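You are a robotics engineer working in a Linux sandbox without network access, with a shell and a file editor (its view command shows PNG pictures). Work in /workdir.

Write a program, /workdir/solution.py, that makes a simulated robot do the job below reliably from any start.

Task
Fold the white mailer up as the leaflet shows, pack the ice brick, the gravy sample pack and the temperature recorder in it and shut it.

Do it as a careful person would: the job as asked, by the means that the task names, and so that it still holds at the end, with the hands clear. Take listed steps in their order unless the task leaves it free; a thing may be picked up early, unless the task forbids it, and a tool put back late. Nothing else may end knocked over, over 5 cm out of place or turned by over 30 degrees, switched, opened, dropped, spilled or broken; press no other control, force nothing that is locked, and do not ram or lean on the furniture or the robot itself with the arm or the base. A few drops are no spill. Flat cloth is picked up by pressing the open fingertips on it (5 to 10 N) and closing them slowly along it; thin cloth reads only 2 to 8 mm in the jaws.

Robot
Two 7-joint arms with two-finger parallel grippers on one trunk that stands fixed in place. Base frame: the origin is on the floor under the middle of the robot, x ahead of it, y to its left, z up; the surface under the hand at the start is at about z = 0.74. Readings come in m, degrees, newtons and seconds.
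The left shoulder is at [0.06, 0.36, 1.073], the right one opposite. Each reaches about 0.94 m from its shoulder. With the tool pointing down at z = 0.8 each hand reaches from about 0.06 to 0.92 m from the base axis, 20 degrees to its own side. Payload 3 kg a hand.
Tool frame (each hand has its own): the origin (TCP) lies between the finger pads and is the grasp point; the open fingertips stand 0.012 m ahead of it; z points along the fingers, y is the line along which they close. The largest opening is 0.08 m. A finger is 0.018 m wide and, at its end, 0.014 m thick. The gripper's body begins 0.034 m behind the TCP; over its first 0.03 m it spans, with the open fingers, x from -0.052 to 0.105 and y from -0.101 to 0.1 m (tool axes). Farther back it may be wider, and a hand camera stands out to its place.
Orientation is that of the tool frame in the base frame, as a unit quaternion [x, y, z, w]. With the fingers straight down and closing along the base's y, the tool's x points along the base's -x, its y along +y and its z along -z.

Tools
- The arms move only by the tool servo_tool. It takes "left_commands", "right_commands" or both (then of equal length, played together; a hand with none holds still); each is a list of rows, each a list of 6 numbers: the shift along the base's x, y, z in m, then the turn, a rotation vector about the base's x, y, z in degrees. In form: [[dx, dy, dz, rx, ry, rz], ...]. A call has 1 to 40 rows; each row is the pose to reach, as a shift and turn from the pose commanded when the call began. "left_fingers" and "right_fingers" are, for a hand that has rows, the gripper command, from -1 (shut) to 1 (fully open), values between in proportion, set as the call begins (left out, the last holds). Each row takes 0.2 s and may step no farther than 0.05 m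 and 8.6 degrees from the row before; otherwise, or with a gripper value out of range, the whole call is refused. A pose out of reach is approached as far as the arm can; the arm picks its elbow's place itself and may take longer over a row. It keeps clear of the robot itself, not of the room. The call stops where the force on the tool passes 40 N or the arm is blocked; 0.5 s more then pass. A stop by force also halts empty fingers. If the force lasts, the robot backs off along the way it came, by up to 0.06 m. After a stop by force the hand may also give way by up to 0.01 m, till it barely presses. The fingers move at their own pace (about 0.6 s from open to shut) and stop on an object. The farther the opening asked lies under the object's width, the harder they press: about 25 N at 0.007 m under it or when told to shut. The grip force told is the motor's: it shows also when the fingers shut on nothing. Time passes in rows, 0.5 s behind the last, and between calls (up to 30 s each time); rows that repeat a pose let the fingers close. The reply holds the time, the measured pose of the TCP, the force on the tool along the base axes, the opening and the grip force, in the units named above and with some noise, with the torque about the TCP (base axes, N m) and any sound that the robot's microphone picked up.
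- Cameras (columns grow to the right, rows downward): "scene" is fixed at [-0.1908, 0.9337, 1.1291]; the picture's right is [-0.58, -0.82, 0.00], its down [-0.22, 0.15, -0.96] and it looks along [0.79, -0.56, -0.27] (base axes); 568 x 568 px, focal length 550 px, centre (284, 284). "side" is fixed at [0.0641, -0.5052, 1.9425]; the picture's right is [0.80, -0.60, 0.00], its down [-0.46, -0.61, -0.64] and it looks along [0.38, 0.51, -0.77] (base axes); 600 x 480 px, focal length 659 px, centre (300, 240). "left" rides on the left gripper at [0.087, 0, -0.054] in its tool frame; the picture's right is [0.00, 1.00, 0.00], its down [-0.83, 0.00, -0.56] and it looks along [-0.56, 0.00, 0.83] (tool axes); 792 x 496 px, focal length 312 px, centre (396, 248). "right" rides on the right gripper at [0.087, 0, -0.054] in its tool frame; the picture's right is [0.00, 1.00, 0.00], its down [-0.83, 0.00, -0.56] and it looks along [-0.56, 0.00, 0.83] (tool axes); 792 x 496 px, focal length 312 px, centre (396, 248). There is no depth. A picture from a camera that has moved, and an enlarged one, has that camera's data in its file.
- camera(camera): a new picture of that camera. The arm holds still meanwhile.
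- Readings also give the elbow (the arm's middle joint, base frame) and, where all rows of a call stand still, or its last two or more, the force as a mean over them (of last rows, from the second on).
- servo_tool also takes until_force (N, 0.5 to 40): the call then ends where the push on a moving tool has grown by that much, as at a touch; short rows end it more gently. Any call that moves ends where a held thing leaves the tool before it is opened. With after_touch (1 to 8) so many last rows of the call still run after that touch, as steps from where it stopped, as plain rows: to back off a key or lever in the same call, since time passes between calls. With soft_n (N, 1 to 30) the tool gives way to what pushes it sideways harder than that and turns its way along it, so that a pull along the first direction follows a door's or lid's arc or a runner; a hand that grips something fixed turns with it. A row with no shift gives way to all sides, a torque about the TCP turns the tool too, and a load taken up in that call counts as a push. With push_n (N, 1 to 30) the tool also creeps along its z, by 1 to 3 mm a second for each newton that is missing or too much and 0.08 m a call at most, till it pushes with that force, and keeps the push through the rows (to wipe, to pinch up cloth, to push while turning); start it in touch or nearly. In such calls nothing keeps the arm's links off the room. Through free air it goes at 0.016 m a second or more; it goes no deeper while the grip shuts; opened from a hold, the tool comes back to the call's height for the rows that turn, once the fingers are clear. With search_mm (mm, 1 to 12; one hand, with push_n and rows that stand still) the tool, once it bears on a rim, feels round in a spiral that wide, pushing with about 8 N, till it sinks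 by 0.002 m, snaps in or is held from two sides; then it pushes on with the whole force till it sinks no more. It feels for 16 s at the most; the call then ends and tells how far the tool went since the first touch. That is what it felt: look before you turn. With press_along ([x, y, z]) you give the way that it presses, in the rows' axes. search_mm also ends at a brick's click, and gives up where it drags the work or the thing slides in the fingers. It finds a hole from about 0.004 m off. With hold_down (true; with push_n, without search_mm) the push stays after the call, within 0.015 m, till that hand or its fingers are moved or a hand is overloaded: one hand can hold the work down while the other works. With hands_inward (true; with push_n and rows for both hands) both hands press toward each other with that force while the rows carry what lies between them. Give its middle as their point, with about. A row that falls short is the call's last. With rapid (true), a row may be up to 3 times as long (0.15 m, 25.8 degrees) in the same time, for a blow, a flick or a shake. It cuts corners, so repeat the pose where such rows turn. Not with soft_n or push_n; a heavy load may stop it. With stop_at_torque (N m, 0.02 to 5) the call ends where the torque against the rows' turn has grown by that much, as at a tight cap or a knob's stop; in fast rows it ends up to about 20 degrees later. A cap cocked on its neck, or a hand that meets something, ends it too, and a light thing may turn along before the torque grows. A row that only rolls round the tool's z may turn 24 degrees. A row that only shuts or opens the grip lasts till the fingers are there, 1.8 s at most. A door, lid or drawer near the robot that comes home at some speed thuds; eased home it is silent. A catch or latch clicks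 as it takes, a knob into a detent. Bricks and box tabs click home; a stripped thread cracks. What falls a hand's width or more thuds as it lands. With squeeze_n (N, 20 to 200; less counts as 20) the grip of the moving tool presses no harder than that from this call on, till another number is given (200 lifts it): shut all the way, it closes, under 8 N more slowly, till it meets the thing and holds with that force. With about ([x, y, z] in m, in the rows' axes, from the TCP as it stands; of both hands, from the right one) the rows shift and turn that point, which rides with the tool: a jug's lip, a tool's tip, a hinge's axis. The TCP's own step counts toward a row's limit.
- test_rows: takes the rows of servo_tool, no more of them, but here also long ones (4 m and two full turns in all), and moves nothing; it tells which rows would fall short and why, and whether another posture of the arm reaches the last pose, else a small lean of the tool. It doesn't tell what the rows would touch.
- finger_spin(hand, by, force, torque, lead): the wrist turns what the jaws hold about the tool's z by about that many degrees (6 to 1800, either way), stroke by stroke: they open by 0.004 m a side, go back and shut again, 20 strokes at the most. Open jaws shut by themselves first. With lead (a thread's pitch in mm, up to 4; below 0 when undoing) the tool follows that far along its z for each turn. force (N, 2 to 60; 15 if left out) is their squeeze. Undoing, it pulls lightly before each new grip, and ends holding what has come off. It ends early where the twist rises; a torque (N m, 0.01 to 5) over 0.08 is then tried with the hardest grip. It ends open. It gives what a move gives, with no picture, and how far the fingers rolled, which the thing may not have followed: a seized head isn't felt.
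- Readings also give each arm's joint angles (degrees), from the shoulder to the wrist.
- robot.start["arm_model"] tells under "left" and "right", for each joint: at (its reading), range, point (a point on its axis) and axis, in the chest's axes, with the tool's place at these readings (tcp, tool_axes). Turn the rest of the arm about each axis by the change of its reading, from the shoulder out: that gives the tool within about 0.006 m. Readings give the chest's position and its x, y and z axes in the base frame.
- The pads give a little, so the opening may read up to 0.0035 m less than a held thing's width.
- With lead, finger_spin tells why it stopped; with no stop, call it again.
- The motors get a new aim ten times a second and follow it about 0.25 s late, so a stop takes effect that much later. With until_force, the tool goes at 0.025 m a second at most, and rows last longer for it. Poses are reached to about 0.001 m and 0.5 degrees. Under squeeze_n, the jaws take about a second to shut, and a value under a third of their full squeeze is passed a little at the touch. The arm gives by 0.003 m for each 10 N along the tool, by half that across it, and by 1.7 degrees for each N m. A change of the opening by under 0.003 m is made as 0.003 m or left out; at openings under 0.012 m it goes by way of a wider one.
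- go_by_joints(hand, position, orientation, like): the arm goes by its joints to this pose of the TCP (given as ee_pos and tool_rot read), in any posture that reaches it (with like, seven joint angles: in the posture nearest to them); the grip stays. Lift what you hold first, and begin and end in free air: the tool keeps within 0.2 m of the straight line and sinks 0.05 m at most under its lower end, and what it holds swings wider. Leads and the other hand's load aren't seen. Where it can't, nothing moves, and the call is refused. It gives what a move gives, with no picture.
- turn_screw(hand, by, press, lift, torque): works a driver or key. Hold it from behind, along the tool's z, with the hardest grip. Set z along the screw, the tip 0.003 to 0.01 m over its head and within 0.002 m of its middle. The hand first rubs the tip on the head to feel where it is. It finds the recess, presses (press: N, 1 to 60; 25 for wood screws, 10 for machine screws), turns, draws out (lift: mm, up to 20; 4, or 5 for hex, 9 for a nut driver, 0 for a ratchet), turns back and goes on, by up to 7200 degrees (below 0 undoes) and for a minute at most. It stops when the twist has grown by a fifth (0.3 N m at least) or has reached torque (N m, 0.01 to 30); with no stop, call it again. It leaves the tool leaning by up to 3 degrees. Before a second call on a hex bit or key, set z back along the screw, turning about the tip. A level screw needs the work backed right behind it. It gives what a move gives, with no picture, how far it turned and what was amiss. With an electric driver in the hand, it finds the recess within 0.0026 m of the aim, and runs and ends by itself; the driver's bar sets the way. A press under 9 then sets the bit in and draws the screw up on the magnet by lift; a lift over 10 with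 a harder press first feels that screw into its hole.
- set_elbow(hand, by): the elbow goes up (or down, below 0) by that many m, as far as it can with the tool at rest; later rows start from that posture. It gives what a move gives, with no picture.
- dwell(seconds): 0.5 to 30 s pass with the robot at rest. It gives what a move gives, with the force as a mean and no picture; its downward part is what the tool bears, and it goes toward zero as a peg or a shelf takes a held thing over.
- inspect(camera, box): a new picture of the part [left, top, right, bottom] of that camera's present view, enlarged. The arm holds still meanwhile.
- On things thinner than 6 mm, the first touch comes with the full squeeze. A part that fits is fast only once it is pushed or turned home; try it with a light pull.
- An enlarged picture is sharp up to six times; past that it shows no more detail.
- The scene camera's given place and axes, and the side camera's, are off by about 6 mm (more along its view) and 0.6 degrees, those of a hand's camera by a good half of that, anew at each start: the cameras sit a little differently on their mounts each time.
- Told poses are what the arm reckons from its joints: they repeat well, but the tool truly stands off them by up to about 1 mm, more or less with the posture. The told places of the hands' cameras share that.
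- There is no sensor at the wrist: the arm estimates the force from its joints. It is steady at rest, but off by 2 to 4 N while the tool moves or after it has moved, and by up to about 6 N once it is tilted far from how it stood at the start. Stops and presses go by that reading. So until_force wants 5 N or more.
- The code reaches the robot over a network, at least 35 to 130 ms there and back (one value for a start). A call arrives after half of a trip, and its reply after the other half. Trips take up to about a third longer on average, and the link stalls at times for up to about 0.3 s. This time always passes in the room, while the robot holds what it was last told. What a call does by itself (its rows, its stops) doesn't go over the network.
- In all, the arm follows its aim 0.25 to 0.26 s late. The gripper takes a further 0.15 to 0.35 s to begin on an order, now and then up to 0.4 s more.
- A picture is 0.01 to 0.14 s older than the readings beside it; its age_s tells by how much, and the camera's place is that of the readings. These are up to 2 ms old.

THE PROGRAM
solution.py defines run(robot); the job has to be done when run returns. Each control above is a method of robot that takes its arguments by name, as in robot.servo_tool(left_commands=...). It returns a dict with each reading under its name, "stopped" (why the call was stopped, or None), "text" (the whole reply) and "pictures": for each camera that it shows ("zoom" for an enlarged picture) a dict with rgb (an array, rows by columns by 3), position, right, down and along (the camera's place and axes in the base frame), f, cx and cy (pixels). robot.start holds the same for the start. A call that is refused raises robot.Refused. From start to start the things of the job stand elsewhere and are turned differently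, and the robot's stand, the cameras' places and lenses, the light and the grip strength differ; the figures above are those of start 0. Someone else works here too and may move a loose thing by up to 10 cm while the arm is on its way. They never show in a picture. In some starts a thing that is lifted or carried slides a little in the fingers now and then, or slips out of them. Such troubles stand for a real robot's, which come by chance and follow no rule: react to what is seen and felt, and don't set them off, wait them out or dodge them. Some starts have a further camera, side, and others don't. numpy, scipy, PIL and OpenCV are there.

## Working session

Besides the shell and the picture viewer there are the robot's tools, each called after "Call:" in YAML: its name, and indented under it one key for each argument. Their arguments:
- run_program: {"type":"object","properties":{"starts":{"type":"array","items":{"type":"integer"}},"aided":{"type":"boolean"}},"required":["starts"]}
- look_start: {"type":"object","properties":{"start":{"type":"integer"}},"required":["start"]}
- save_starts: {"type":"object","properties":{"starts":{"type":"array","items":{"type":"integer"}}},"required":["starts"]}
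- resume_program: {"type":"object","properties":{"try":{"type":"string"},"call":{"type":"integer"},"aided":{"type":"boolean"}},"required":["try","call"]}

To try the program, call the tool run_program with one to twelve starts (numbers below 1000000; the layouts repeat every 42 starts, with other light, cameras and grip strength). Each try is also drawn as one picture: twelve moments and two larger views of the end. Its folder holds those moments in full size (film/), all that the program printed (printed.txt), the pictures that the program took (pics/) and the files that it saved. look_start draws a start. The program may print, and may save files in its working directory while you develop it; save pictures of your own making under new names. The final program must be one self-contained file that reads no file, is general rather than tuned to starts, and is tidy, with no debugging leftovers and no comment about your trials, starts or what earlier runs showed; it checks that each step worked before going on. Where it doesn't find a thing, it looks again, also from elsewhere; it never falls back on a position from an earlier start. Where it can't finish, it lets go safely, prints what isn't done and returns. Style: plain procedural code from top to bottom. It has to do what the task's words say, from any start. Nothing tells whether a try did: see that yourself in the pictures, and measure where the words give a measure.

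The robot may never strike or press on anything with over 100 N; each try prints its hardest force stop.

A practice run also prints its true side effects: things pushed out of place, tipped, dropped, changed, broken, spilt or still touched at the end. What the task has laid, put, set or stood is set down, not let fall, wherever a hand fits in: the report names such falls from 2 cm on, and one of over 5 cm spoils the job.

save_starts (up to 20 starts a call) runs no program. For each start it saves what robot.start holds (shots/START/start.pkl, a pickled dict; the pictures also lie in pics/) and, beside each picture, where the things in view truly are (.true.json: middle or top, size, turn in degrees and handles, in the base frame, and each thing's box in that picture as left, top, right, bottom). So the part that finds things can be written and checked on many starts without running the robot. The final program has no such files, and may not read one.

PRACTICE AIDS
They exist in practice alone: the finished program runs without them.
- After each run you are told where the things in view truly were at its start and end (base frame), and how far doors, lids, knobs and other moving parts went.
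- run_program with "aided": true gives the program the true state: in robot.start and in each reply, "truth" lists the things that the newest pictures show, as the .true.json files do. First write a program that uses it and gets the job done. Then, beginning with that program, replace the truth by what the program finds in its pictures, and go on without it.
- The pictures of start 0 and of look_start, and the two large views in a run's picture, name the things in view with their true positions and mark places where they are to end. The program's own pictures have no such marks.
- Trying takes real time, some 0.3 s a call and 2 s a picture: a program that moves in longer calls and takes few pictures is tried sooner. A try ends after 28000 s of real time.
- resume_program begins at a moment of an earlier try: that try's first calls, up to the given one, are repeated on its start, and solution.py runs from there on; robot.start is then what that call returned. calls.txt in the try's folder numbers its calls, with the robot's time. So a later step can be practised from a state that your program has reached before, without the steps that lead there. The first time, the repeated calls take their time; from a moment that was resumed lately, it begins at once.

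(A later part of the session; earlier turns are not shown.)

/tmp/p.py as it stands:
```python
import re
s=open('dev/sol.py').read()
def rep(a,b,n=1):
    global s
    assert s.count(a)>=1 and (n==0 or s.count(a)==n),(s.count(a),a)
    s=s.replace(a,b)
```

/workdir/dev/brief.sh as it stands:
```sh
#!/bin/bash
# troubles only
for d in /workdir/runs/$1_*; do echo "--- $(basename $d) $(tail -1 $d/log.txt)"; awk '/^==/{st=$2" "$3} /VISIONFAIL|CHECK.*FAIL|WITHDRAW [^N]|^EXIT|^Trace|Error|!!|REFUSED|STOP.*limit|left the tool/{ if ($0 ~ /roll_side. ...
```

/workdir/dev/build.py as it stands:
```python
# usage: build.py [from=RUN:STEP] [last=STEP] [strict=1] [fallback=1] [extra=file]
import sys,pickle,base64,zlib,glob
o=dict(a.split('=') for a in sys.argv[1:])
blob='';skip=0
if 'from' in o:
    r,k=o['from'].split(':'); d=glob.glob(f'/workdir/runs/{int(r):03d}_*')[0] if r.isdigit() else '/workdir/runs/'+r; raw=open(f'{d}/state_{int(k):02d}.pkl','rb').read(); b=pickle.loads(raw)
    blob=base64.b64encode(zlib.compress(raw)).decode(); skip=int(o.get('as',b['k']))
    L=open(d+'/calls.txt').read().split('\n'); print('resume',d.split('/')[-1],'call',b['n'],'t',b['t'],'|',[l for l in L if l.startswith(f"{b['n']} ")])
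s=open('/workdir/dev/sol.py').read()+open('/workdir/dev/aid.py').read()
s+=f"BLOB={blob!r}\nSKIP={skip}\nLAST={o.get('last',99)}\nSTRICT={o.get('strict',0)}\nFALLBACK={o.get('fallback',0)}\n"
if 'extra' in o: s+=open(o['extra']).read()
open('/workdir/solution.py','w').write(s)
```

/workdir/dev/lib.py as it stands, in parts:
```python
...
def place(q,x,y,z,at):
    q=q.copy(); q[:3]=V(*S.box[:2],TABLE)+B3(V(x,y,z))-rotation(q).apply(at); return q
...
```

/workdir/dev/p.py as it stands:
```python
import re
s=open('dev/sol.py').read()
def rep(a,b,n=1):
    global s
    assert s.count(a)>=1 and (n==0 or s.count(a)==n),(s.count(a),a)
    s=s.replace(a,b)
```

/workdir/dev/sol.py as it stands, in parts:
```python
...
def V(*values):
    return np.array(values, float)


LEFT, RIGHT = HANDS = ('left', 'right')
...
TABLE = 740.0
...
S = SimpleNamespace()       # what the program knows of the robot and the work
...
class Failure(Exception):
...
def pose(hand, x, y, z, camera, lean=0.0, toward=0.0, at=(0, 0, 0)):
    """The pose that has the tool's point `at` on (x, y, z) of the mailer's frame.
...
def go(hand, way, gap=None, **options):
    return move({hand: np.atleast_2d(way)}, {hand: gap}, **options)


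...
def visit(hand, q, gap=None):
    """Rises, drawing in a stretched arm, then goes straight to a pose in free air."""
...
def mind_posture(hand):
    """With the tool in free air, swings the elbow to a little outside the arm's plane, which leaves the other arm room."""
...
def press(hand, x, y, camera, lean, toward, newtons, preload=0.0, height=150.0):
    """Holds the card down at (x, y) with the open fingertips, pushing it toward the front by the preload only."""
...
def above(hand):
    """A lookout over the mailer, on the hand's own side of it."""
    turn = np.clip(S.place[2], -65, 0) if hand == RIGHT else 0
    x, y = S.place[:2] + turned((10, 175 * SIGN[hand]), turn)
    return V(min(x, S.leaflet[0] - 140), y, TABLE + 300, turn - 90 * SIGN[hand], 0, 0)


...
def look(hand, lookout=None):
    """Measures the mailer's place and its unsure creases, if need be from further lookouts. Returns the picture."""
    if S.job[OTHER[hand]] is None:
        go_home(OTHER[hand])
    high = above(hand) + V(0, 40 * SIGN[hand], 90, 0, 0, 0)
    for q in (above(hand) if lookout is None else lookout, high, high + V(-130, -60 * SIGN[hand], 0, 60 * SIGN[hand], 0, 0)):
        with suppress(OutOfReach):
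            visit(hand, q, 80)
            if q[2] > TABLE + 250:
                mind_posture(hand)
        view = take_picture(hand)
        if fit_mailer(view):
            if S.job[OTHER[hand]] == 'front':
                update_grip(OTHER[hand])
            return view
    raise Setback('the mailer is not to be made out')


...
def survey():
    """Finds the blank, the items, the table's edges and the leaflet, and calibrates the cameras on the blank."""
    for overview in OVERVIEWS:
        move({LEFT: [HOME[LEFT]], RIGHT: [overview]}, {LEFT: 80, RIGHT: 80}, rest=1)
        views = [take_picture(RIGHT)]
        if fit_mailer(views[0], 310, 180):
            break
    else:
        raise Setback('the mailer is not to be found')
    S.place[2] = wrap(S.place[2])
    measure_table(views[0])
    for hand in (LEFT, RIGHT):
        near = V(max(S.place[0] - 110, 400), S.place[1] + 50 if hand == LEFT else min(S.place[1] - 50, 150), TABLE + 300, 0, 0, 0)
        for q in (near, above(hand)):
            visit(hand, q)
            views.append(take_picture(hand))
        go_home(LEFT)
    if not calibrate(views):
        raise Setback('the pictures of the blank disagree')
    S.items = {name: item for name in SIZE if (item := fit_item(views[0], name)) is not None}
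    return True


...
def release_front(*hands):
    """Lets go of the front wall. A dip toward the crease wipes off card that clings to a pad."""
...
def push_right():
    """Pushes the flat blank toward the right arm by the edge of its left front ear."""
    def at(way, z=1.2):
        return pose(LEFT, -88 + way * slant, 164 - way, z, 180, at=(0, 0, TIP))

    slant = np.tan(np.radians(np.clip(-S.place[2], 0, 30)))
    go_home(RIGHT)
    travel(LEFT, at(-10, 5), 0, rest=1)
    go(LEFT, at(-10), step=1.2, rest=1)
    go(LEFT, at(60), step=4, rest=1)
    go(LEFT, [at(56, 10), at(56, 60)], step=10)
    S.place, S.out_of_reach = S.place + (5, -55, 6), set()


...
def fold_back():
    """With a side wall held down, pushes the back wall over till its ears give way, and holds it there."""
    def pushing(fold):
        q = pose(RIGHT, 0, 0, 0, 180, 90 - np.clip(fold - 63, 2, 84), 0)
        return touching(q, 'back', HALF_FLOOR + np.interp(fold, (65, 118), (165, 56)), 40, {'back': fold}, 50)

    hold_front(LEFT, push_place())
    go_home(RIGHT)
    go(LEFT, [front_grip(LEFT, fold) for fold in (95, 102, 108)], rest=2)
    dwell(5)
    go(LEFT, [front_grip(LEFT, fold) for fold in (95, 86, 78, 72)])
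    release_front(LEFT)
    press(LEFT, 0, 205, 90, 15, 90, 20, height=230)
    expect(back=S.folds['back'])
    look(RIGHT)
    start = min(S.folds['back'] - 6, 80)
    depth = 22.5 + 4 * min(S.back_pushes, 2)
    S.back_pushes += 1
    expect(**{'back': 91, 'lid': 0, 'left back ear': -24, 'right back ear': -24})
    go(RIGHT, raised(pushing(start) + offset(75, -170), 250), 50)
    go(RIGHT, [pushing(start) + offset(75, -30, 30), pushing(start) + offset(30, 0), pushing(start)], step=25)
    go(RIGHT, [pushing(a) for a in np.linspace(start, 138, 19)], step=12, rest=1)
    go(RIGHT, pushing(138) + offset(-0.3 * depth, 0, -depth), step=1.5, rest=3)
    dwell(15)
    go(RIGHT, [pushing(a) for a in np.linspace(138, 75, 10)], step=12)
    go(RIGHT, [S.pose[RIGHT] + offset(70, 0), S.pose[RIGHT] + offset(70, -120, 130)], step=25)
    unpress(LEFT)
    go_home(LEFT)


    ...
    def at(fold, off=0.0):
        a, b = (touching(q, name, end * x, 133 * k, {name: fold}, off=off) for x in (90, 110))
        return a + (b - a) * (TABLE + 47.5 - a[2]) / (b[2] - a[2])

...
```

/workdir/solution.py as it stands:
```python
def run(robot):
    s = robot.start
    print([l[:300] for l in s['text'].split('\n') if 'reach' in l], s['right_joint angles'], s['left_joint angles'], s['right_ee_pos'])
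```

Call:
resume_program:
  try: "097_start74"
  call: 157

```text
start 74: the program ran to its end; ended at 338 s after 0 calls; force stops 0; side effects: sample box back is still touched; sample box left inner is still touched; picture: runs/099_start74/film.png
truly, at the start (base frame, m): white mailer middle [0.421, 0.066, 0.741], turned -86.0 degrees; ice brick middle [0.334, -0.261, 0.748], turned -159.0 degrees; white mailer inside top [0.425, 0.067, 0.743], turned -86.0 degrees; gravy sample pack middle [0.54, -0.317, 0.748], turned -41.0 degrees; temperature recorder middle [0.573, -0.131, 0.748], turned 43.0 degrees; white mailer left back ear middle [0.505, 0.194, 0.741], turned to 0.0 degrees (shut 90.0, open 0.0); white mailer back wall middle [0.514, 0.073, 0.741], turned to -0.0 degrees (shut 90.0, open 0.0); white mailer left lid wing middle [0.599, 0.191, 0.741], turned to 0.0 degrees (shut 90.0, open 0.0); white mailer lid middle [0.606, 0.079, 0.741], turned to -0.0 degrees (shut 90.0, open 0.0); white mailer left outer wall middle [0.412, 0.199, 0.741], turned to -0.0 degrees (shut 90.0, open 0.0); white mailer left wall top middle [0.41, 0.237, 0.741], turned to 0.0 degrees (shut 90.0, open 0.0); white mailer tuck flap middle [0.694, 0.084, 0.741], turned to -0.0 degrees (shut 90.0, open 0.0); white mailer left inner wall middle [0.407, 0.274, 0.741], turned to 0.0 degrees (shut 90.0, open 0.0); white mailer right back ear middle [0.521, -0.049, 0.741], turned to 0.0 degrees (shut 90.0, open 0.0); white mailer right lid wing middle [0.613, -0.034, 0.741], turned to 0.0 degrees (shut 90.0, open 0.0); white mailer left front ear middle [0.321, 0.182, 0.741], turned to -0.0 degrees (shut 90.0, open 0.0)
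truly, at the end (base frame, m): white mailer middle [0.475, 0.08, 0.742], turned -155.0 degrees; ice brick middle [0.386, -0.279, 0.748], turned 180.0 degrees; white mailer inside top [0.477, 0.076, 0.743], turned -155.0 degrees; gravy sample pack middle [0.54, -0.317, 0.748], turned -41.0 degrees; temperature recorder middle [0.678, -0.279, 0.748], turned 0.0 degrees; white mailer left inner wall middle [0.665, 0.166, 0.741], turned to 0.6 degrees (shut 90.0, open 0.0); white mailer left wall top middle [0.631, 0.151, 0.741], turned to -0.5 degrees (shut 90.0, open 0.0); white mailer back wall middle [0.49, 0.047, 0.767], turned to 132.1 degrees (shut 90.0, open 0.0); white mailer left outer wall middle [0.596, 0.135, 0.742], turned to -0.0 degrees (shut 90.0, open 0.0); white mailer lid middle [0.464, 0.104, 0.835], turned to 1.2 degrees (shut 90.0, open 0.0); white mailer left back ear middle [0.601, 0.097, 0.766], turned to 0.1 degrees (shut 90.0, open 0.0); white mailer left lid wing middle [0.567, 0.151, 0.835], turned to 0.2 degrees (shut 90.0, open 0.0); white mailer left front ear middle [0.555, 0.198, 0.771], turned to 0.0 degrees (shut 90.0, open 0.0); white mailer front wall middle [0.444, 0.148, 0.772], turned to 61.5 degrees (shut 90.0, open 0.0); white mailer tuck flap middle [0.439, 0.159, 0.899], turned to 0.0 degrees (shut 90.0, open 0.0); white mailer right back ear middle [0.38, -0.004, 0.766], turned to 0.1 degrees (shut 90.0, open 0.0)
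truly, parts that move: white mailer left back ear turns from 90 (shut) to 0 (open) degrees: 0 at the start, 0 to 0.2 on the way, 0.1 at the end; white mailer back wall turns from 90 (shut) to 0 (open) degrees: -0 at the start, -0 to 132.1 on the way, 132.1 at the end; white mailer left lid wing turns from 90 (shut) to 0 (open) degrees: 0 at the start, 0 to 0.2 on the way, 0.2 at the end; white mailer lid turns from 90 (shut) to 0 (open) degrees: -0 at the start, -0.3 to 1.2 on the way, 1.2 at the end; white mailer left outer wall turns from 90 (shut) to 0 (open) degrees: -0 at the start, -0 to 0.3 on the way, -0 at the end; white mailer left wall top turns from 90 (shut) to 0 (open) degrees: 0 at the start, -0.5 to 0 on the way, -0.5 at the end; white mailer tuck flap turns from 90 (shut) to 0 (open) degrees: -0 at the start, -0 to 0.1 on the way, 0 at the end; white mailer left inner wall turns from 90 (shut) to 0 (open) degrees: 0 at the start, 0 to 0.6 on the way, 0.6 at the end
['right hand out of reach, approached as far as the arm can: row 32 (row 32: the arm would meet the other arm; short by 0.006 m and 5.0 degrees)'] [17.7, 39.6, 23.1, 111.4, 11.8, 27.9, 90.6] [-126.0, -59.2, 134.1, 94.7, 56.1, 64.7, -171.6] [0.5238, 0.0687, 0.7984]
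```

```bash
cd /workdir && cat > /tmp/e4.py <<'EOF'
exec(open('/workdir/dev/p.py').read())
rep('''        near = V(max(S.place[0] - 110, 400), S.place[1] + 50 if hand == LEFT else min(S.place[1] - 50, 150), TABLE + 300, 0, 0, 0)
        for q in (near, above(hand)):
''','''        y = max(S.place[1] + 50, 130) if hand == LEFT else min(S.place[1] - 50, 150)
        for q in (V(max(S.place[0] - 110, 400), y, TABLE + 300, 0, 0, 0), above(hand)):
''')
rep('''    release_front(LEFT)
    press(LEFT, 0, 205, 90, 15, 90, 20, height=230)
''','''    release_front(LEFT)
    mind_posture(LEFT)
    press(LEFT, 0, 205, 90, 15, 90, 20, height=230)
''')
rep('''            visit(hand, q, 80)
            if q[2] > TABLE + 250:
                mind_posture(hand)
''','''            visit(hand, q, 80)
        if S.pose[hand][2] > TABLE + 250:
            mind_posture(hand)
''')
rep("go(LEFT, [at(56, 10), at(56, 60)], step=10)","go(LEFT, [at(56, 10), at(-10, 60)], step=12)")
open('/workdir/dev/sol.py','w').write(s)
EOF
python3 /tmp/e4.py && cp dev/sol.py dev/sol_100.py && python3 dev/build.py last=4
```

```text
(no output)
```

Call:
run_program:
  starts: [79,74,83,108]

```text
start 79: the program ran to its end; ended at 349 s after 135 calls; force stops 0; side effects: none; picture: runs/100_start79/film.png
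truly, at the start (base frame, m): white mailer middle [0.542, -0.035, 0.741], turned 5.0 degrees; ice brick middle [0.421, -0.3, 0.748], turned -110.0 degrees; white mailer inside top [0.542, -0.031, 0.743], turned 5.0 degrees; gravy sample pack middle [0.565, -0.318, 0.748], turned 141.0 degrees; temperature recorder middle [0.668, -0.231, 0.748], turned 173.0 degrees; white mailer back wall middle [0.534, 0.058, 0.741], turned to -0.0 degrees (shut 90.0, open 0.0); white mailer right back ear middle [0.655, 0.067, 0.741], turned to 0.0 degrees (shut 90.0, open 0.0); white mailer right outer wall middle [0.675, -0.024, 0.741], turned to -0.0 degrees (shut 90.0, open 0.0); white mailer lid middle [0.526, 0.149, 0.741], turned to -0.0 degrees (shut 90.0, open 0.0); white mailer left back ear middle [0.413, 0.046, 0.741], turned to 0.0 degrees (shut 90.0, open 0.0); white mailer right lid wing middle [0.638, 0.16, 0.741], turned to 0.0 degrees (shut 90.0, open 0.0); white mailer front wall middle [0.55, -0.128, 0.741], turned to 0.0 degrees (shut 90.0, open 0.0); white mailer right wall top middle [0.712, -0.02, 0.741], turned to 0.0 degrees (shut 90.0, open 0.0); white mailer left outer wall middle [0.41, -0.047, 0.741], turned to -0.0 degrees (shut 90.0, open 0.0); white mailer right front ear middle [0.671, -0.116, 0.741], turned to -0.0 degrees (shut 90.0, open 0.0); white mailer left lid wing middle [0.413, 0.14, 0.741], turned to 0.0 degrees (shut 90.0, open 0.0)
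truly, at the end (base frame, m): white mailer middle [0.493, 0.109, 0.741], turned -155.0 degrees; ice brick middle [0.421, -0.3, 0.748], turned -110.0 degrees; white mailer inside top [0.495, 0.106, 0.743], turned -155.0 degrees; gravy sample pack middle [0.565, -0.318, 0.748], turned 141.0 degrees; temperature recorder middle [0.696, -0.256, 0.748], turned 180.0 degrees; white mailer right lid wing middle [0.412, 0.016, 0.868], turned to 0.2 degrees (shut 90.0, open 0.0); white mailer tuck flap middle [0.511, 0.071, 0.956], turned to -0.0 degrees (shut 90.0, open 0.0); white mailer lid middle [0.514, 0.065, 0.868], turned to -0.1 degrees (shut 90.0, open 0.0); white mailer right back ear middle [0.417, -0.005, 0.776], turned to -31.4 degrees (shut 90.0, open 0.0); white mailer right front ear middle [0.351, 0.125, 0.77], turned to -0.0 degrees (shut 90.0, open 0.0); white mailer right wall top middle [0.339, 0.036, 0.742], turned to 0.0 degrees (shut 90.0, open 0.0); white mailer right inner wall middle [0.305, 0.02, 0.742], turned to -0.0 degrees (shut 90.0, open 0.0); white mailer right outer wall middle [0.373, 0.052, 0.742], turned to 0.1 degrees (shut 90.0, open 0.0); white mailer back wall middle [0.517, 0.058, 0.776], turned to 94.4 degrees (shut 90.0, open 0.0); white mailer front wall middle [0.46, 0.178, 0.771], turned to 60.0 degrees (shut 90.0, open 0.0); white mailer left lid wing middle [0.616, 0.113, 0.868], turned to 1.0 degrees (shut 90.0, open 0.0)
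truly, parts that move: white mailer back wall turns from 90 (shut) to 0 (open) degrees: -0 at the start, -0.1 to 155.9 on the way, 94.4 at the end; white mailer right back ear turns from 90 (shut) to 0 (open) degrees: 0 at the start, -57.8 to 0 on the way, -31.4 at the end; white mailer right outer wall turns from 90 (shut) to 0 (open) degrees: -0 at the start, -0.1 to 0.5 on the way, 0.1 at the end; white mailer lid turns from 90 (shut) to 0 (open) degrees: -0 at the start, -0.2 to 1.1 on the way, -0.1 at the end; white mailer left back ear turns from 90 (shut) to 0 (open) degrees: 0 at the start, -57.8 to 1.3 on the way, -31.4 at the end; white mailer right lid wing turns from 90 (shut) to 0 (open) degrees: 0 at the start, 0 to 0.3 on the way, 0.2 at the end; white mailer front wall turns from 90 (shut) to 0 (open) degrees: 0 at the start, 0 to 108.9 on the way, 60 at the end; white mailer right wall top turns from 90 (shut) to 0 (open) degrees: 0 at the start, 0 to 0 on the way, 0 at the end

start 74: the program ran to its end; ended at 392 s after 169 calls; force stops 0; side effects: none; picture: runs/100_start74/film.png
truly, at the start (base frame, m): white mailer middle [0.421, 0.066, 0.741], turned -86.0 degrees; ice brick middle [0.334, -0.261, 0.748], turned -159.0 degrees; white mailer inside top [0.425, 0.067, 0.743], turned -86.0 degrees; gravy sample pack middle [0.54, -0.317, 0.748], turned -41.0 degrees; temperature recorder middle [0.573, -0.131, 0.748], turned 43.0 degrees; white mailer left back ear middle [0.505, 0.194, 0.741], turned to 0.0 degrees (shut 90.0, open 0.0); white mailer back wall middle [0.514, 0.073, 0.741], turned to -0.0 degrees (shut 90.0, open 0.0); white mailer left lid wing middle [0.599, 0.191, 0.741], turned to 0.0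 degrees (shut 90.0, open 0.0); white mailer lid middle [0.606, 0.079, 0.741], turned to -0.0 degrees (shut 90.0, open 0.0); white mailer left outer wall middle [0.412, 0.199, 0.741], turned to -0.0 degrees (shut 90.0, open 0.0); white mailer left wall top middle [0.41, 0.237, 0.741], turned to 0.0 degrees (shut 90.0, open 0.0); white mailer tuck flap middle [0.694, 0.084, 0.741], turned to -0.0 degrees (shut 90.0, open 0.0); white mailer left inner wall middle [0.407, 0.274, 0.741], turned to 0.0 degrees (shut 90.0, open 0.0); white mailer right back ear middle [0.521, -0.049, 0.741], turned to 0.0 degrees (shut 90.0, open 0.0); white mailer right lid wing middle [0.613, -0.034, 0.741], turned to 0.0 degrees (shut 90.0, open 0.0); white mailer left front ear middle [0.321, 0.182, 0.741], turned to -0.0 degrees (shut 90.0, open 0.0)
truly, at the end (base frame, m): white mailer middle [0.479, 0.072, 0.741], turned -156.0 degrees; ice brick middle [0.386, -0.279, 0.748], turned -180.0 degrees; white mailer inside top [0.481, 0.068, 0.743], turned -156.0 degrees; gravy sample pack middle [0.54, -0.317, 0.748], turned -41.0 degrees; temperature recorder middle [0.678, -0.279, 0.748], turned 0.0 degrees; white mailer right lid wing middle [0.398, -0.021, 0.868], turned to 0.2 degrees (shut 90.0, open 0.0); white mailer tuck flap middle [0.499, 0.029, 0.956], turned to -0.0 degrees (shut 90.0, open 0.0); white mailer lid middle [0.501, 0.025, 0.868], turned to 0.1 degrees (shut 90.0, open 0.0); white mailer right back ear middle [0.4, -0.04, 0.775], turned to -28.3 degrees (shut 90.0, open 0.0); white mailer right front ear middle [0.338, 0.091, 0.77], turned to -0.0 degrees (shut 90.0, open 0.0); white mailer right wall top middle [0.323, 0.002, 0.742], turned to 0.1 degrees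 (shut 90.0, open 0.0); white mailer right inner wall middle [0.289, -0.013, 0.742], turned to 0.1 degrees (shut 90.0, open 0.0); white mailer right outer wall middle [0.358, 0.018, 0.742], turned to 0.3 degrees (shut 90.0, open 0.0); white mailer back wall middle [0.503, 0.02, 0.776], turned to 93.2 degrees (shut 90.0, open 0.0); white mailer front wall middle [0.448, 0.141, 0.771], turned to 60.5 degrees (shut 90.0, open 0.0); white mailer left lid wing middle [0.603, 0.071, 0.868], turned to 0.2 degrees (shut 90.0, open 0.0)
truly, parts that move: white mailer left back ear turns from 90 (shut) to 0 (open) degrees: 0 at the start, -53 to 0.3 on the way, -28.3 at the end; white mailer back wall turns from 90 (shut) to 0 (open) degrees: -0 at the start, -0 to 154.5 on the way, 93.2 at the end; white mailer left lid wing turns from 90 (shut) to 0 (open) degrees: 0 at the start, 0 to 0.3 on the way, 0.2 at the end; white mailer lid turns from 90 (shut) to 0 (open) degrees: -0 at the start, -0.2 to 1.1 on the way, 0.1 at the end; white mailer left outer wall turns from 90 (shut) to 0 (open) degrees: -0 at the start, -0.8 to 0.4 on the way, 0 at the end; white mailer left wall top turns from 90 (shut) to 0 (open) degrees: 0 at the start, -0.4 to 0 on the way, -0 at the end; white mailer tuck flap turns from 90 (shut) to 0 (open) degrees: -0 at the start, -0 to 0.1 on the way, -0 at the end; white mailer left inner wall turns from 90 (shut) to 0 (open) degrees: 0 at the start, 0 to 0.6 on the way, 0.2 at the end

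start 83: the program ran to its end; ended at 554 s after 243 calls; force stops 0; side effects: none; picture: runs/100_start83/film.png
truly, at the start (base frame, m): white mailer middle [0.39, 0.385, 0.741], turned -118.0 degrees; ice brick middle [0.313, 0.036, 0.748], turned -93.0 degrees; white mailer inside top [0.393, 0.383, 0.743], turned -118.0 degrees; gravy sample pack middle [0.531, -0.164, 0.748], turned 160.0 degrees; temperature recorder middle [0.512, 0.088, 0.748], turned 41.0 degrees; white mailer left outer wall middle [0.451, 0.503, 0.741], turned to -0.0 degrees (shut 90.0, open 0.0); white mailer front wall middle [0.307, 0.428, 0.741], turned to 0.0 degrees (shut 90.0, open 0.0); white mailer left front ear middle [0.364, 0.535, 0.741], turned to -0.0 degrees (shut 90.0, open 0.0); white mailer back wall middle [0.473, 0.341, 0.741], turned to -0.0 degrees (shut 90.0, open 0.0); white mailer left wall top middle [0.469, 0.536, 0.741], turned to 0.0 degrees (shut 90.0, open 0.0); white mailer left back ear middle [0.528, 0.45, 0.741], turned to 0.0 degrees (shut 90.0, open 0.0); white mailer left inner wall middle [0.486, 0.569, 0.741], turned to 0.0 degrees (shut 90.0, open 0.0); white mailer right lid wing middle [0.502, 0.199, 0.741], turned to 0.0 degrees (shut 90.0, open 0.0); white mailer right outer wall middle [0.328, 0.267, 0.741], turned to -0.0 degrees (shut 90.0, open 0.0); white mailer right front ear middle [0.252, 0.32, 0.741], turned to -0.0 degrees (shut 90.0, open 0.0); white mailer tuck flap middle [0.632, 0.258, 0.741], turned to -0.0 degrees (shut 90.0, open 0.0)
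truly, at the end (base frame, m): white mailer middle [0.527, 0.141, 0.741], turned -155.0 degrees; ice brick middle [0.536, -0.25, 0.748], turned -180.0 degrees; white mailer inside top [0.529, 0.137, 0.743], turned -155.0 degrees; gravy sample pack middle [0.39, -0.25, 0.748], turned -180.0 degrees; temperature recorder middle [0.689, -0.25, 0.748], turned 0.0 degrees; white mailer right lid wing middle [0.447, 0.046, 0.868], turned to 0.2 degrees (shut 90.0, open 0.0); white mailer tuck flap middle [0.547, 0.098, 0.956], turned to 0.0 degrees (shut 90.0, open 0.0); white mailer lid middle [0.549, 0.094, 0.868], turned to -0.0 degrees (shut 90.0, open 0.0); white mailer right back ear middle [0.449, 0.028, 0.775], turned to -28.2 degrees (shut 90.0, open 0.0); white mailer right front ear middle [0.385, 0.158, 0.77], turned to -0.0 degrees (shut 90.0, open 0.0); white mailer right wall top middle [0.372, 0.069, 0.742], turned to 0.0 degrees (shut 90.0, open 0.0); white mailer right inner wall middle [0.339, 0.053, 0.742], turned to 0.0 degrees (shut 90.0, open 0.0); white mailer right outer wall middle [0.407, 0.085, 0.742], turned to 0.2 degrees (shut 90.0, open 0.0); white mailer back wall middle [0.551, 0.089, 0.776], turned to 93.2 degrees (shut 90.0, open 0.0); white mailer front wall middle [0.495, 0.21, 0.771], turned to 60.4 degrees (shut 90.0, open 0.0); white mailer left lid wing middle [0.651, 0.142, 0.868], turned to 0.2 degrees (shut 90.0, open 0.0)
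truly, parts that move: white mailer left outer wall turns from 90 (shut) to 0 (open) degrees: -0 at the start, -0.8 to 0.3 on the way, 0 at the end; white mailer front wall turns from 90 (shut) to 0 (open) degrees: 0 at the start, 0 to 107.8 on the way, 60.4 at the end; white mailer left front ear turns from 90 (shut) to 0 (open) degrees: -0 at the start, -0 to -0 on the way, -0 at the end; white mailer back wall turns from 90 (shut) to 0 (open) degrees: -0 at the start, -0.1 to 154.5 on the way, 93.2 at the end; white mailer left wall top turns from 90 (shut) to 0 (open) degrees: 0 at the start, -0.5 to 0 on the way, -0 at the end; white mailer left back ear turns from 90 (shut) to 0 (open) degrees: 0 at the start, -53.1 to 0.2 on the way, -28.2 at the end; white mailer left inner wall turns from 90 (shut) to 0 (open) degrees: 0 at the start, 0 to 0.6 on the way, 0.3 at the end; white mailer right lid wing turns from 90 (shut) to 0 (open) degrees: 0 at the start, 0 to 0.3 on the way, 0.2 at the end

start 108: the program ran to its end; ended at 422 s after 180 calls; force stops 0; side effects: none; picture: runs/100_start108/film.png
truly, at the start (base frame, m): white mailer middle [0.543, 0.3, 0.741], turned -120.0 degrees; ice brick middle [0.456, -0.079, 0.748], turned -102.0 degrees; white mailer inside top [0.547, 0.298, 0.743], turned -120.0 degrees; gravy sample pack middle [0.592, -0.045, 0.748], turned 60.0 degrees; temperature recorder middle [0.735, -0.112, 0.748], turned -5.0 degrees; white mailer left front ear middle [0.525, 0.451, 0.741], turned to -0.0 degrees (shut 90.0, open 0.0); white mailer left outer wall middle [0.61, 0.415, 0.741], turned to -0.0 degrees (shut 90.0, open 0.0); white mailer left wall top middle [0.63, 0.448, 0.741],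 turned to 0.0 degrees (shut 90.0, open 0.0); white mailer front wall middle [0.463, 0.347, 0.741], turned to 0.0 degrees (shut 90.0, open 0.0); white mailer left inner wall middle [0.648, 0.48, 0.741], turned to 0.0 degrees (shut 90.0, open 0.0); white mailer left back ear middle [0.684, 0.358, 0.741], turned to 0.0 degrees (shut 90.0, open 0.0); white mailer back wall middle [0.624, 0.253, 0.741], turned to -0.0 degrees (shut 90.0, open 0.0); white mailer right front ear middle [0.402, 0.242, 0.741], turned to -0.0 degrees (shut 90.0, open 0.0); white mailer right outer wall middle [0.476, 0.185, 0.741], turned to -0.0 degrees (shut 90.0, open 0.0); white mailer left lid wing middle [0.76, 0.304, 0.741], turned to 0.0 degrees (shut 90.0, open 0.0); white mailer lid middle [0.703, 0.206, 0.741], turned to -0.0 degrees (shut 90.0, open 0.0)
truly, at the end (base frame, m): white mailer middle [0.527, 0.14, 0.741], turned -155.0 degrees; ice brick middle [0.608, -0.249, 0.748], turned -180.0 degrees; white mailer inside top [0.528, 0.136, 0.743], turned -155.0 degrees; gravy sample pack middle [0.759, -0.25, 0.748], turned 0.0 degrees; temperature recorder middle [0.46, -0.25, 0.748], turned -1.0 degrees; white mailer right lid wing middle [0.446, 0.047, 0.868], turned to 0.2 degrees (shut 90.0, open 0.0); white mailer tuck flap middle [0.545, 0.1, 0.956], turned to 0.0 degrees (shut 90.0, open 0.0); white mailer lid middle [0.548, 0.094, 0.868], turned to -0.1 degrees (shut 90.0, open 0.0); white mailer right back ear middle [0.45, 0.027, 0.776], turned to -30.5 degrees (shut 90.0, open 0.0); white mailer right front ear middle [0.385, 0.157, 0.77], turned to -0.0 degrees (shut 90.0, open 0.0); white mailer right wall top middle [0.372, 0.067, 0.742], turned to -0.0 degrees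 (shut 90.0, open 0.0); white mailer right inner wall middle [0.338, 0.052, 0.742], turned to -0.0 degrees (shut 90.0, open 0.0); white mailer right outer wall middle [0.406, 0.083, 0.742], turned to 0.2 degrees (shut 90.0, open 0.0); white mailer back wall middle [0.551, 0.089, 0.776], turned to 94.1 degrees (shut 90.0, open 0.0); white mailer front wall middle [0.494, 0.209, 0.771], turned to 60.4 degrees (shut 90.0, open 0.0); white mailer left lid wing middle [0.65, 0.142, 0.868], turned to 0.2 degrees (shut 90.0, open 0.0)
truly, parts that move: white mailer left front ear turns from 90 (shut) to 0 (open) degrees: -0 at the start, -0 to 0.1 on the way, 0 at the end; white mailer left outer wall turns from 90 (shut) to 0 (open) degrees: -0 at the start, -0.8 to 0.3 on the way, 0 at the end; white mailer left wall top turns from 90 (shut) to 0 (open) degrees: 0 at the start, -0.5 to 0.1 on the way, 0 at the end; white mailer front wall turns from 90 (shut) to 0 (open) degrees: 0 at the start, 0 to 108 on the way, 60.4 at the end; white mailer left inner wall turns from 90 (shut) to 0 (open) degrees: 0 at the start, 0 to 0.6 on the way, 0.3 at the end; white mailer left back ear turns from 90 (shut) to 0 (open) degrees: 0 at the start, -56.5 to 0.1 on the way, -30.5 at the end; white mailer back wall turns from 90 (shut) to 0 (open) degrees: -0 at the start, -0 to 155.5 on the way, 94.1 at the end; white mailer right front ear turns from 90 (shut) to 0 (open) degrees: -0 at the start, -0 to -0 on the way, -0 at the end
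```

```bash
cd /workdir && dev/brief.sh 100; for n in 79 74 83 108; do awk '/^== 4/{f=1} f' runs/100_start$n/log.txt | awk '/release_front/{k=1} k' | grep -E 'release_front:10(19|20)|go_by.* l |press:397' | head -5 | sed -E 's/.*(j\[[^]]*\]|l \[[^]]*\]).*/\1/' | tr '\n' ' '; echo; done; cp dev/sol.py solution.py
```

```text
--- 100_start108 END 422.1 180
[4 fold_back] EXIT
--- 100_start74 END 391.9 169
[4 fold_back] EXIT
--- 100_start79 END 348.9 135
[4 fold_back] EXIT
--- 100_start83 END 553.6 243
[4 fold_back] EXIT
l [-51, 12, 66, 147, 12, 17, -152] l [-32, 7, 49, 146, 25, 19, -161] l [-10, 5, 28, 145, 32, 20, -166] j[-3,49,19,94,-7,51,-139] 
l [-30, 4, 52, 148, 31, 18, -162] l [-2, 3, 25, 148, 36, 19, -166] j[1,46,16,99,-3,48,-139] l [-26, -22, 17, 146, 8, 56, -104] 
l [-14, 9, 27, 141, 27, 22, -167] j[-5,52,18,87,-8,55,-142] 
l [-28, 10, 40, 141, 23, 22, -164] l [-13, 9, 26, 141, 28, 23, -168] j[-4,52,18,87,-7,55,-142] l [-25, -22, 16, 146, 7, 56, -104] 
```

Call:
run_program:
  starts: [121,103,107,111,95,104,90,75,110,87,115,78]

```text
start 121: the program ran to its end; ended at 1138 s after 433 calls; force stops 0; side effects: none; picture: runs/101_start121/film.png
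truly, at the start (base frame, m): white mailer middle [0.542, -0.035, 0.741], turned 5.0 degrees; ice brick middle [0.421, -0.3, 0.748], turned -110.0 degrees; white mailer inside top [0.542, -0.031, 0.743], turned 5.0 degrees; gravy sample pack middle [0.565, -0.318, 0.748], turned 141.0 degrees; temperature recorder middle [0.668, -0.231, 0.748], turned 173.0 degrees; white mailer back wall middle [0.534, 0.058, 0.741], turned to -0.0 degrees (shut 90.0, open 0.0); white mailer left back ear middle [0.413, 0.046, 0.741], turned to 0.0 degrees (shut 90.0, open 0.0); white mailer lid middle [0.526, 0.149, 0.741], turned to -0.0 degrees (shut 90.0, open 0.0); white mailer left lid wing middle [0.413, 0.14, 0.741], turned to 0.0 degrees (shut 90.0, open 0.0); white mailer left outer wall middle [0.41, -0.047, 0.741], turned to -0.0 degrees (shut 90.0, open 0.0); white mailer left wall top middle [0.372, -0.05, 0.741], turned to -0.0 degrees (shut 90.0, open 0.0); white mailer right back ear middle [0.655, 0.067, 0.741], turned to 0.0 degrees (shut 90.0, open 0.0); white mailer tuck flap middle [0.518, 0.237, 0.741], turned to -0.0 degrees (shut 90.0, open 0.0); white mailer right lid wing middle [0.638, 0.16, 0.741], turned to 0.0 degrees (shut 90.0, open 0.0); white mailer left inner wall middle [0.335, -0.054, 0.741], turned to -0.0 degrees (shut 90.0, open 0.0); white mailer front wall middle [0.55, -0.128, 0.741], turned to 0.0 degrees (shut 90.0, open 0.0)
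truly, at the end (base frame, m): white mailer middle [0.552, 0.082, 0.741], turned -90.0 degrees; ice brick middle [0.554, 0.111, 0.751], turned -180.0 degrees; white mailer inside top [0.556, 0.082, 0.743], turned -90.0 degrees; gravy sample pack middle [0.554, 0.054, 0.751], turned 180.0 degrees; temperature recorder middle [0.555, 0.081, 0.768], turned 180.0 degrees; white mailer left wall top middle [0.552, 0.177, 0.811], turned to 89.0 degrees (shut 90.0, open 0.0); white mailer left front ear middle [0.519, 0.177, 0.775], turned to 89.5 degrees (shut 90.0, open 0.0); white mailer left outer wall middle [0.552, 0.181, 0.776], turned to 89.6 degrees (shut 90.0, open 0.0); white mailer left inner wall middle [0.552, 0.174, 0.777], turned to 90.4 degrees (shut 90.0, open 0.0); white mailer left lid wing middle [0.553, 0.168, 0.783], turned to 93.2 degrees (shut 90.0, open 0.0); white mailer left back ear middle [0.584, 0.177, 0.774], turned to 89.5 degrees (shut 90.0, open 0.0); white mailer lid middle [0.552, 0.082, 0.808], turned to 91.4 degrees (shut 90.0, open 0.0); white mailer front wall middle [0.493, 0.082, 0.776], turned to 89.4 degrees (shut 90.0, open 0.0); white mailer tuck flap middle [0.496, 0.082, 0.775], turned to 88.2 degrees (shut 90.0, open 0.0)
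truly, parts that move: white mailer back wall turns from 90 (shut) to 0 (open) degrees: -0 at the start, -0 to 155.2 on the way, 90.9 at the end; white mailer left back ear turns from 90 (shut) to 0 (open) degrees: 0 at the start, -55.4 to 138.7 on the way, 89.5 at the end; white mailer lid turns from 90 (shut) to 0 (open) degrees: -0 at the start, -1.7 to 91.4 on the way, 91.4 at the end; white mailer left lid wing turns from 90 (shut) to 0 (open) degrees: 0 at the start, 0 to 156 on the way, 93.2 at the end; white mailer left outer wall turns from 90 (shut) to 0 (open) degrees: -0 at the start, -0.7 to 90.4 on the way, 89.6 at the end; white mailer left wall top turns from 90 (shut) to 0 (open) degrees: -0 at the start, -0.5 to 99.7 on the way, 89 at the end; white mailer right back ear turns from 90 (shut) to 0 (open) degrees: 0 at the start, -55.4 to 130 on the way, 89.5 at the end; white mailer tuck flap turns from 90 (shut) to 0 (open) degrees: -0 at the start, -0 to 112.3 on the way, 88.2 at the end
The mailer is folded, packed and shut.

start 103: the program ran to its end; ended at 1202 s after 470 calls; force stops 0; side effects: none; picture: runs/101_start103/film.png
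truly, at the start (base frame, m): white mailer middle [0.529, 0.245, 0.741], turned -113.0 degrees; ice brick middle [0.462, -0.179, 0.748], turned -150.0 degrees; white mailer inside top [0.533, 0.243, 0.743], turned -113.0 degrees; gravy sample pack middle [0.595, -0.152, 0.748], turned -38.0 degrees; temperature recorder middle [0.778, -0.071, 0.748], turned -161.0 degrees; white mailer left front ear middle [0.492, 0.392, 0.741], turned to -0.0 degrees (shut 90.0, open 0.0); white mailer left outer wall middle [0.581, 0.367, 0.741], turned to -0.0 degrees (shut 90.0, open 0.0); white mailer front wall middle [0.443, 0.281, 0.741], turned to 0.0 degrees (shut 90.0, open 0.0); white mailer left wall top middle [0.596, 0.402, 0.741], turned to 0.0 degrees (shut 90.0, open 0.0); white mailer left inner wall middle [0.61, 0.436, 0.741], turned to 0.0 degrees (shut 90.0, open 0.0); white mailer left back ear middle [0.661, 0.32, 0.741], turned to 0.0 degrees (shut 90.0, open 0.0); white mailer back wall middle [0.615, 0.208, 0.741], turned to -0.0 degrees (shut 90.0, open 0.0); white mailer right inner wall middle [0.448, 0.053, 0.741], turned to 0.0 degrees (shut 90.0, open 0.0); white mailer right front ear middle [0.397, 0.169, 0.741], turned to -0.0 degrees (shut 90.0, open 0.0); white mailer right outer wall middle [0.477, 0.122, 0.741], turned to -0.0 degrees (shut 90.0, open 0.0); white mailer right wall top middle [0.462, 0.087, 0.741], turned to 0.0 degrees (shut 90.0, open 0.0)
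truly, at the end (base frame, m): white mailer middle [0.511, 0.081, 0.741], turned -90.0 degrees; ice brick middle [0.513, 0.107, 0.751], turned -180.0 degrees; white mailer inside top [0.515, 0.081, 0.743], turned -90.0 degrees; gravy sample pack middle [0.514, 0.05, 0.751], turned 0.0 degrees; temperature recorder middle [0.515, 0.078, 0.768], turned -179.0 degrees; white mailer left wall top middle [0.51, 0.176, 0.811], turned to 87.2 degrees (shut 90.0, open 0.0); white mailer left outer wall middle [0.51, 0.179, 0.776], turned to 89.6 degrees (shut 90.0, open 0.0); white mailer left front ear middle [0.477, 0.176, 0.775], turned to 89.5 degrees (shut 90.0, open 0.0); white mailer left lid wing middle [0.512, 0.166, 0.782], turned to 92.7 degrees (shut 90.0, open 0.0); white mailer left inner wall middle [0.51, 0.172, 0.777], turned to 92.2 degrees (shut 90.0, open 0.0); white mailer left back ear middle [0.542, 0.176, 0.774], turned to 89.5 degrees (shut 90.0, open 0.0); white mailer lid middle [0.511, 0.081, 0.808], turned to 91.3 degrees (shut 90.0, open 0.0); white mailer front wall middle [0.451, 0.08, 0.776], turned to 89.3 degrees (shut 90.0, open 0.0); white mailer tuck flap middle [0.454, 0.08, 0.775], turned to 88.3 degrees (shut 90.0, open 0.0); white mailer back wall middle [0.569, 0.081, 0.776], turned to 91.0 degrees (shut 90.0, open 0.0); leaflet middle [0.853, 0.534, 0.873], turned -89.0 degrees
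truly, parts that move: white mailer left front ear turns from 90 (shut) to 0 (open) degrees: -0 at the start, -0 to 146.6 on the way, 89.5 at the end; white mailer left outer wall turns from 90 (shut) to 0 (open) degrees: -0 at the start, -0.8 to 90.4 on the way, 89.6 at the end; white mailer front wall turns from 90 (shut) to 0 (open) degrees: 0 at the start, 0 to 108 on the way, 89.3 at the end; white mailer left wall top turns from 90 (shut) to 0 (open) degrees: 0 at the start, -0.5 to 99.7 on the way, 87.2 at the end; white mailer left inner wall turns from 90 (shut) to 0 (open) degrees: 0 at the start, 0 to 109.9 on the way, 92.2 at the end; white mailer left back ear turns from 90 (shut) to 0 (open) degrees: 0 at the start, -53 to 137.3 on the way, 89.5 at the end; white mailer back wall turns from 90 (shut) to 0 (open) degrees: -0 at the start, -0 to 154.5 on the way, 91 at the end; white mailer right inner wall turns from 90 (shut) to 0 (open) degrees: 0 at the start, 0 to 109.5 on the way, 92.8 at the end
The mailer is folded, packed and shut.

start 107: the program ran to its end; ended at 1222 s after 491 calls; force stops 0; side effects: none; picture: runs/101_start107/film.png
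truly, at the start (base frame, m): white mailer middle [0.544, 0.305, 0.741], turned -103.0 degrees; ice brick middle [0.507, -0.107, 0.748], turned -28.0 degrees; white mailer inside top [0.548, 0.304, 0.743], turned -103.0 degrees; gravy sample pack middle [0.654, -0.045, 0.748], turned 4.0 degrees; temperature recorder middle [0.662, 0.064, 0.748], turned -71.0 degrees; white mailer front wall middle [0.453, 0.325, 0.741], turned to 0.0 degrees (shut 90.0, open 0.0); white mailer right front ear middle [0.427, 0.207, 0.741], turned to -0.0 degrees (shut 90.0, open 0.0); white mailer right outer wall middle [0.515, 0.175, 0.741], turned to -0.0 degrees (shut 90.0, open 0.0); white mailer left front ear middle [0.481, 0.443, 0.741], turned to -0.0 degrees (shut 90.0, open 0.0); white mailer back wall middle [0.635, 0.284, 0.741], turned to -0.0 degrees (shut 90.0, open 0.0); white mailer right wall top middle [0.506, 0.138, 0.741], turned to 0.0 degrees (shut 90.0, open 0.0); white mailer left outer wall middle [0.573, 0.434, 0.741], turned to -0.0 degrees (shut 90.0, open 0.0); white mailer right back ear middle [0.607, 0.166, 0.741], turned to 0.0 degrees (shut 90.0, open 0.0); white mailer right inner wall middle [0.498, 0.102, 0.741], turned to 0.0 degrees (shut 90.0, open 0.0); white mailer left wall top middle [0.582, 0.471, 0.741], turned to 0.0 degrees (shut 90.0, open 0.0); white mailer left back ear middle [0.661, 0.403, 0.741], turned to 0.0 degrees (shut 90.0, open 0.0)
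truly, at the end (base frame, m): white mailer middle [0.556, 0.083, 0.741], turned -91.0 degrees; ice brick middle [0.559, 0.111, 0.751], turned 0.0 degrees; white mailer inside top [0.56, 0.083, 0.743], turned -91.0 degrees; gravy sample pack middle [0.559, 0.057, 0.751], turned -1.0 degrees; temperature recorder middle [0.56, 0.085, 0.768], turned 179.0 degrees; white mailer left wall top middle [0.558, 0.179, 0.811], turned to 88.7 degrees (shut 90.0, open 0.0); white mailer left front ear middle [0.525, 0.179, 0.775], turned to 89.5 degrees (shut 90.0, open 0.0); white mailer left outer wall middle [0.558, 0.182, 0.776], turned to 89.6 degrees (shut 90.0, open 0.0); white mailer left lid wing middle [0.559, 0.169, 0.782], turned to 92.5 degrees (shut 90.0, open 0.0); white mailer left inner wall middle [0.558, 0.175, 0.777], turned to 90.7 degrees (shut 90.0, open 0.0); white mailer left back ear middle [0.59, 0.178, 0.774], turned to 89.5 degrees (shut 90.0, open 0.0); white mailer lid middle [0.556, 0.083, 0.808], turned to 91.4 degrees (shut 90.0, open 0.0); white mailer front wall middle [0.496, 0.085, 0.776], turned to 89.4 degrees (shut 90.0, open 0.0); white mailer tuck flap middle [0.5, 0.085, 0.775], turned to 88.2 degrees (shut 90.0, open 0.0)
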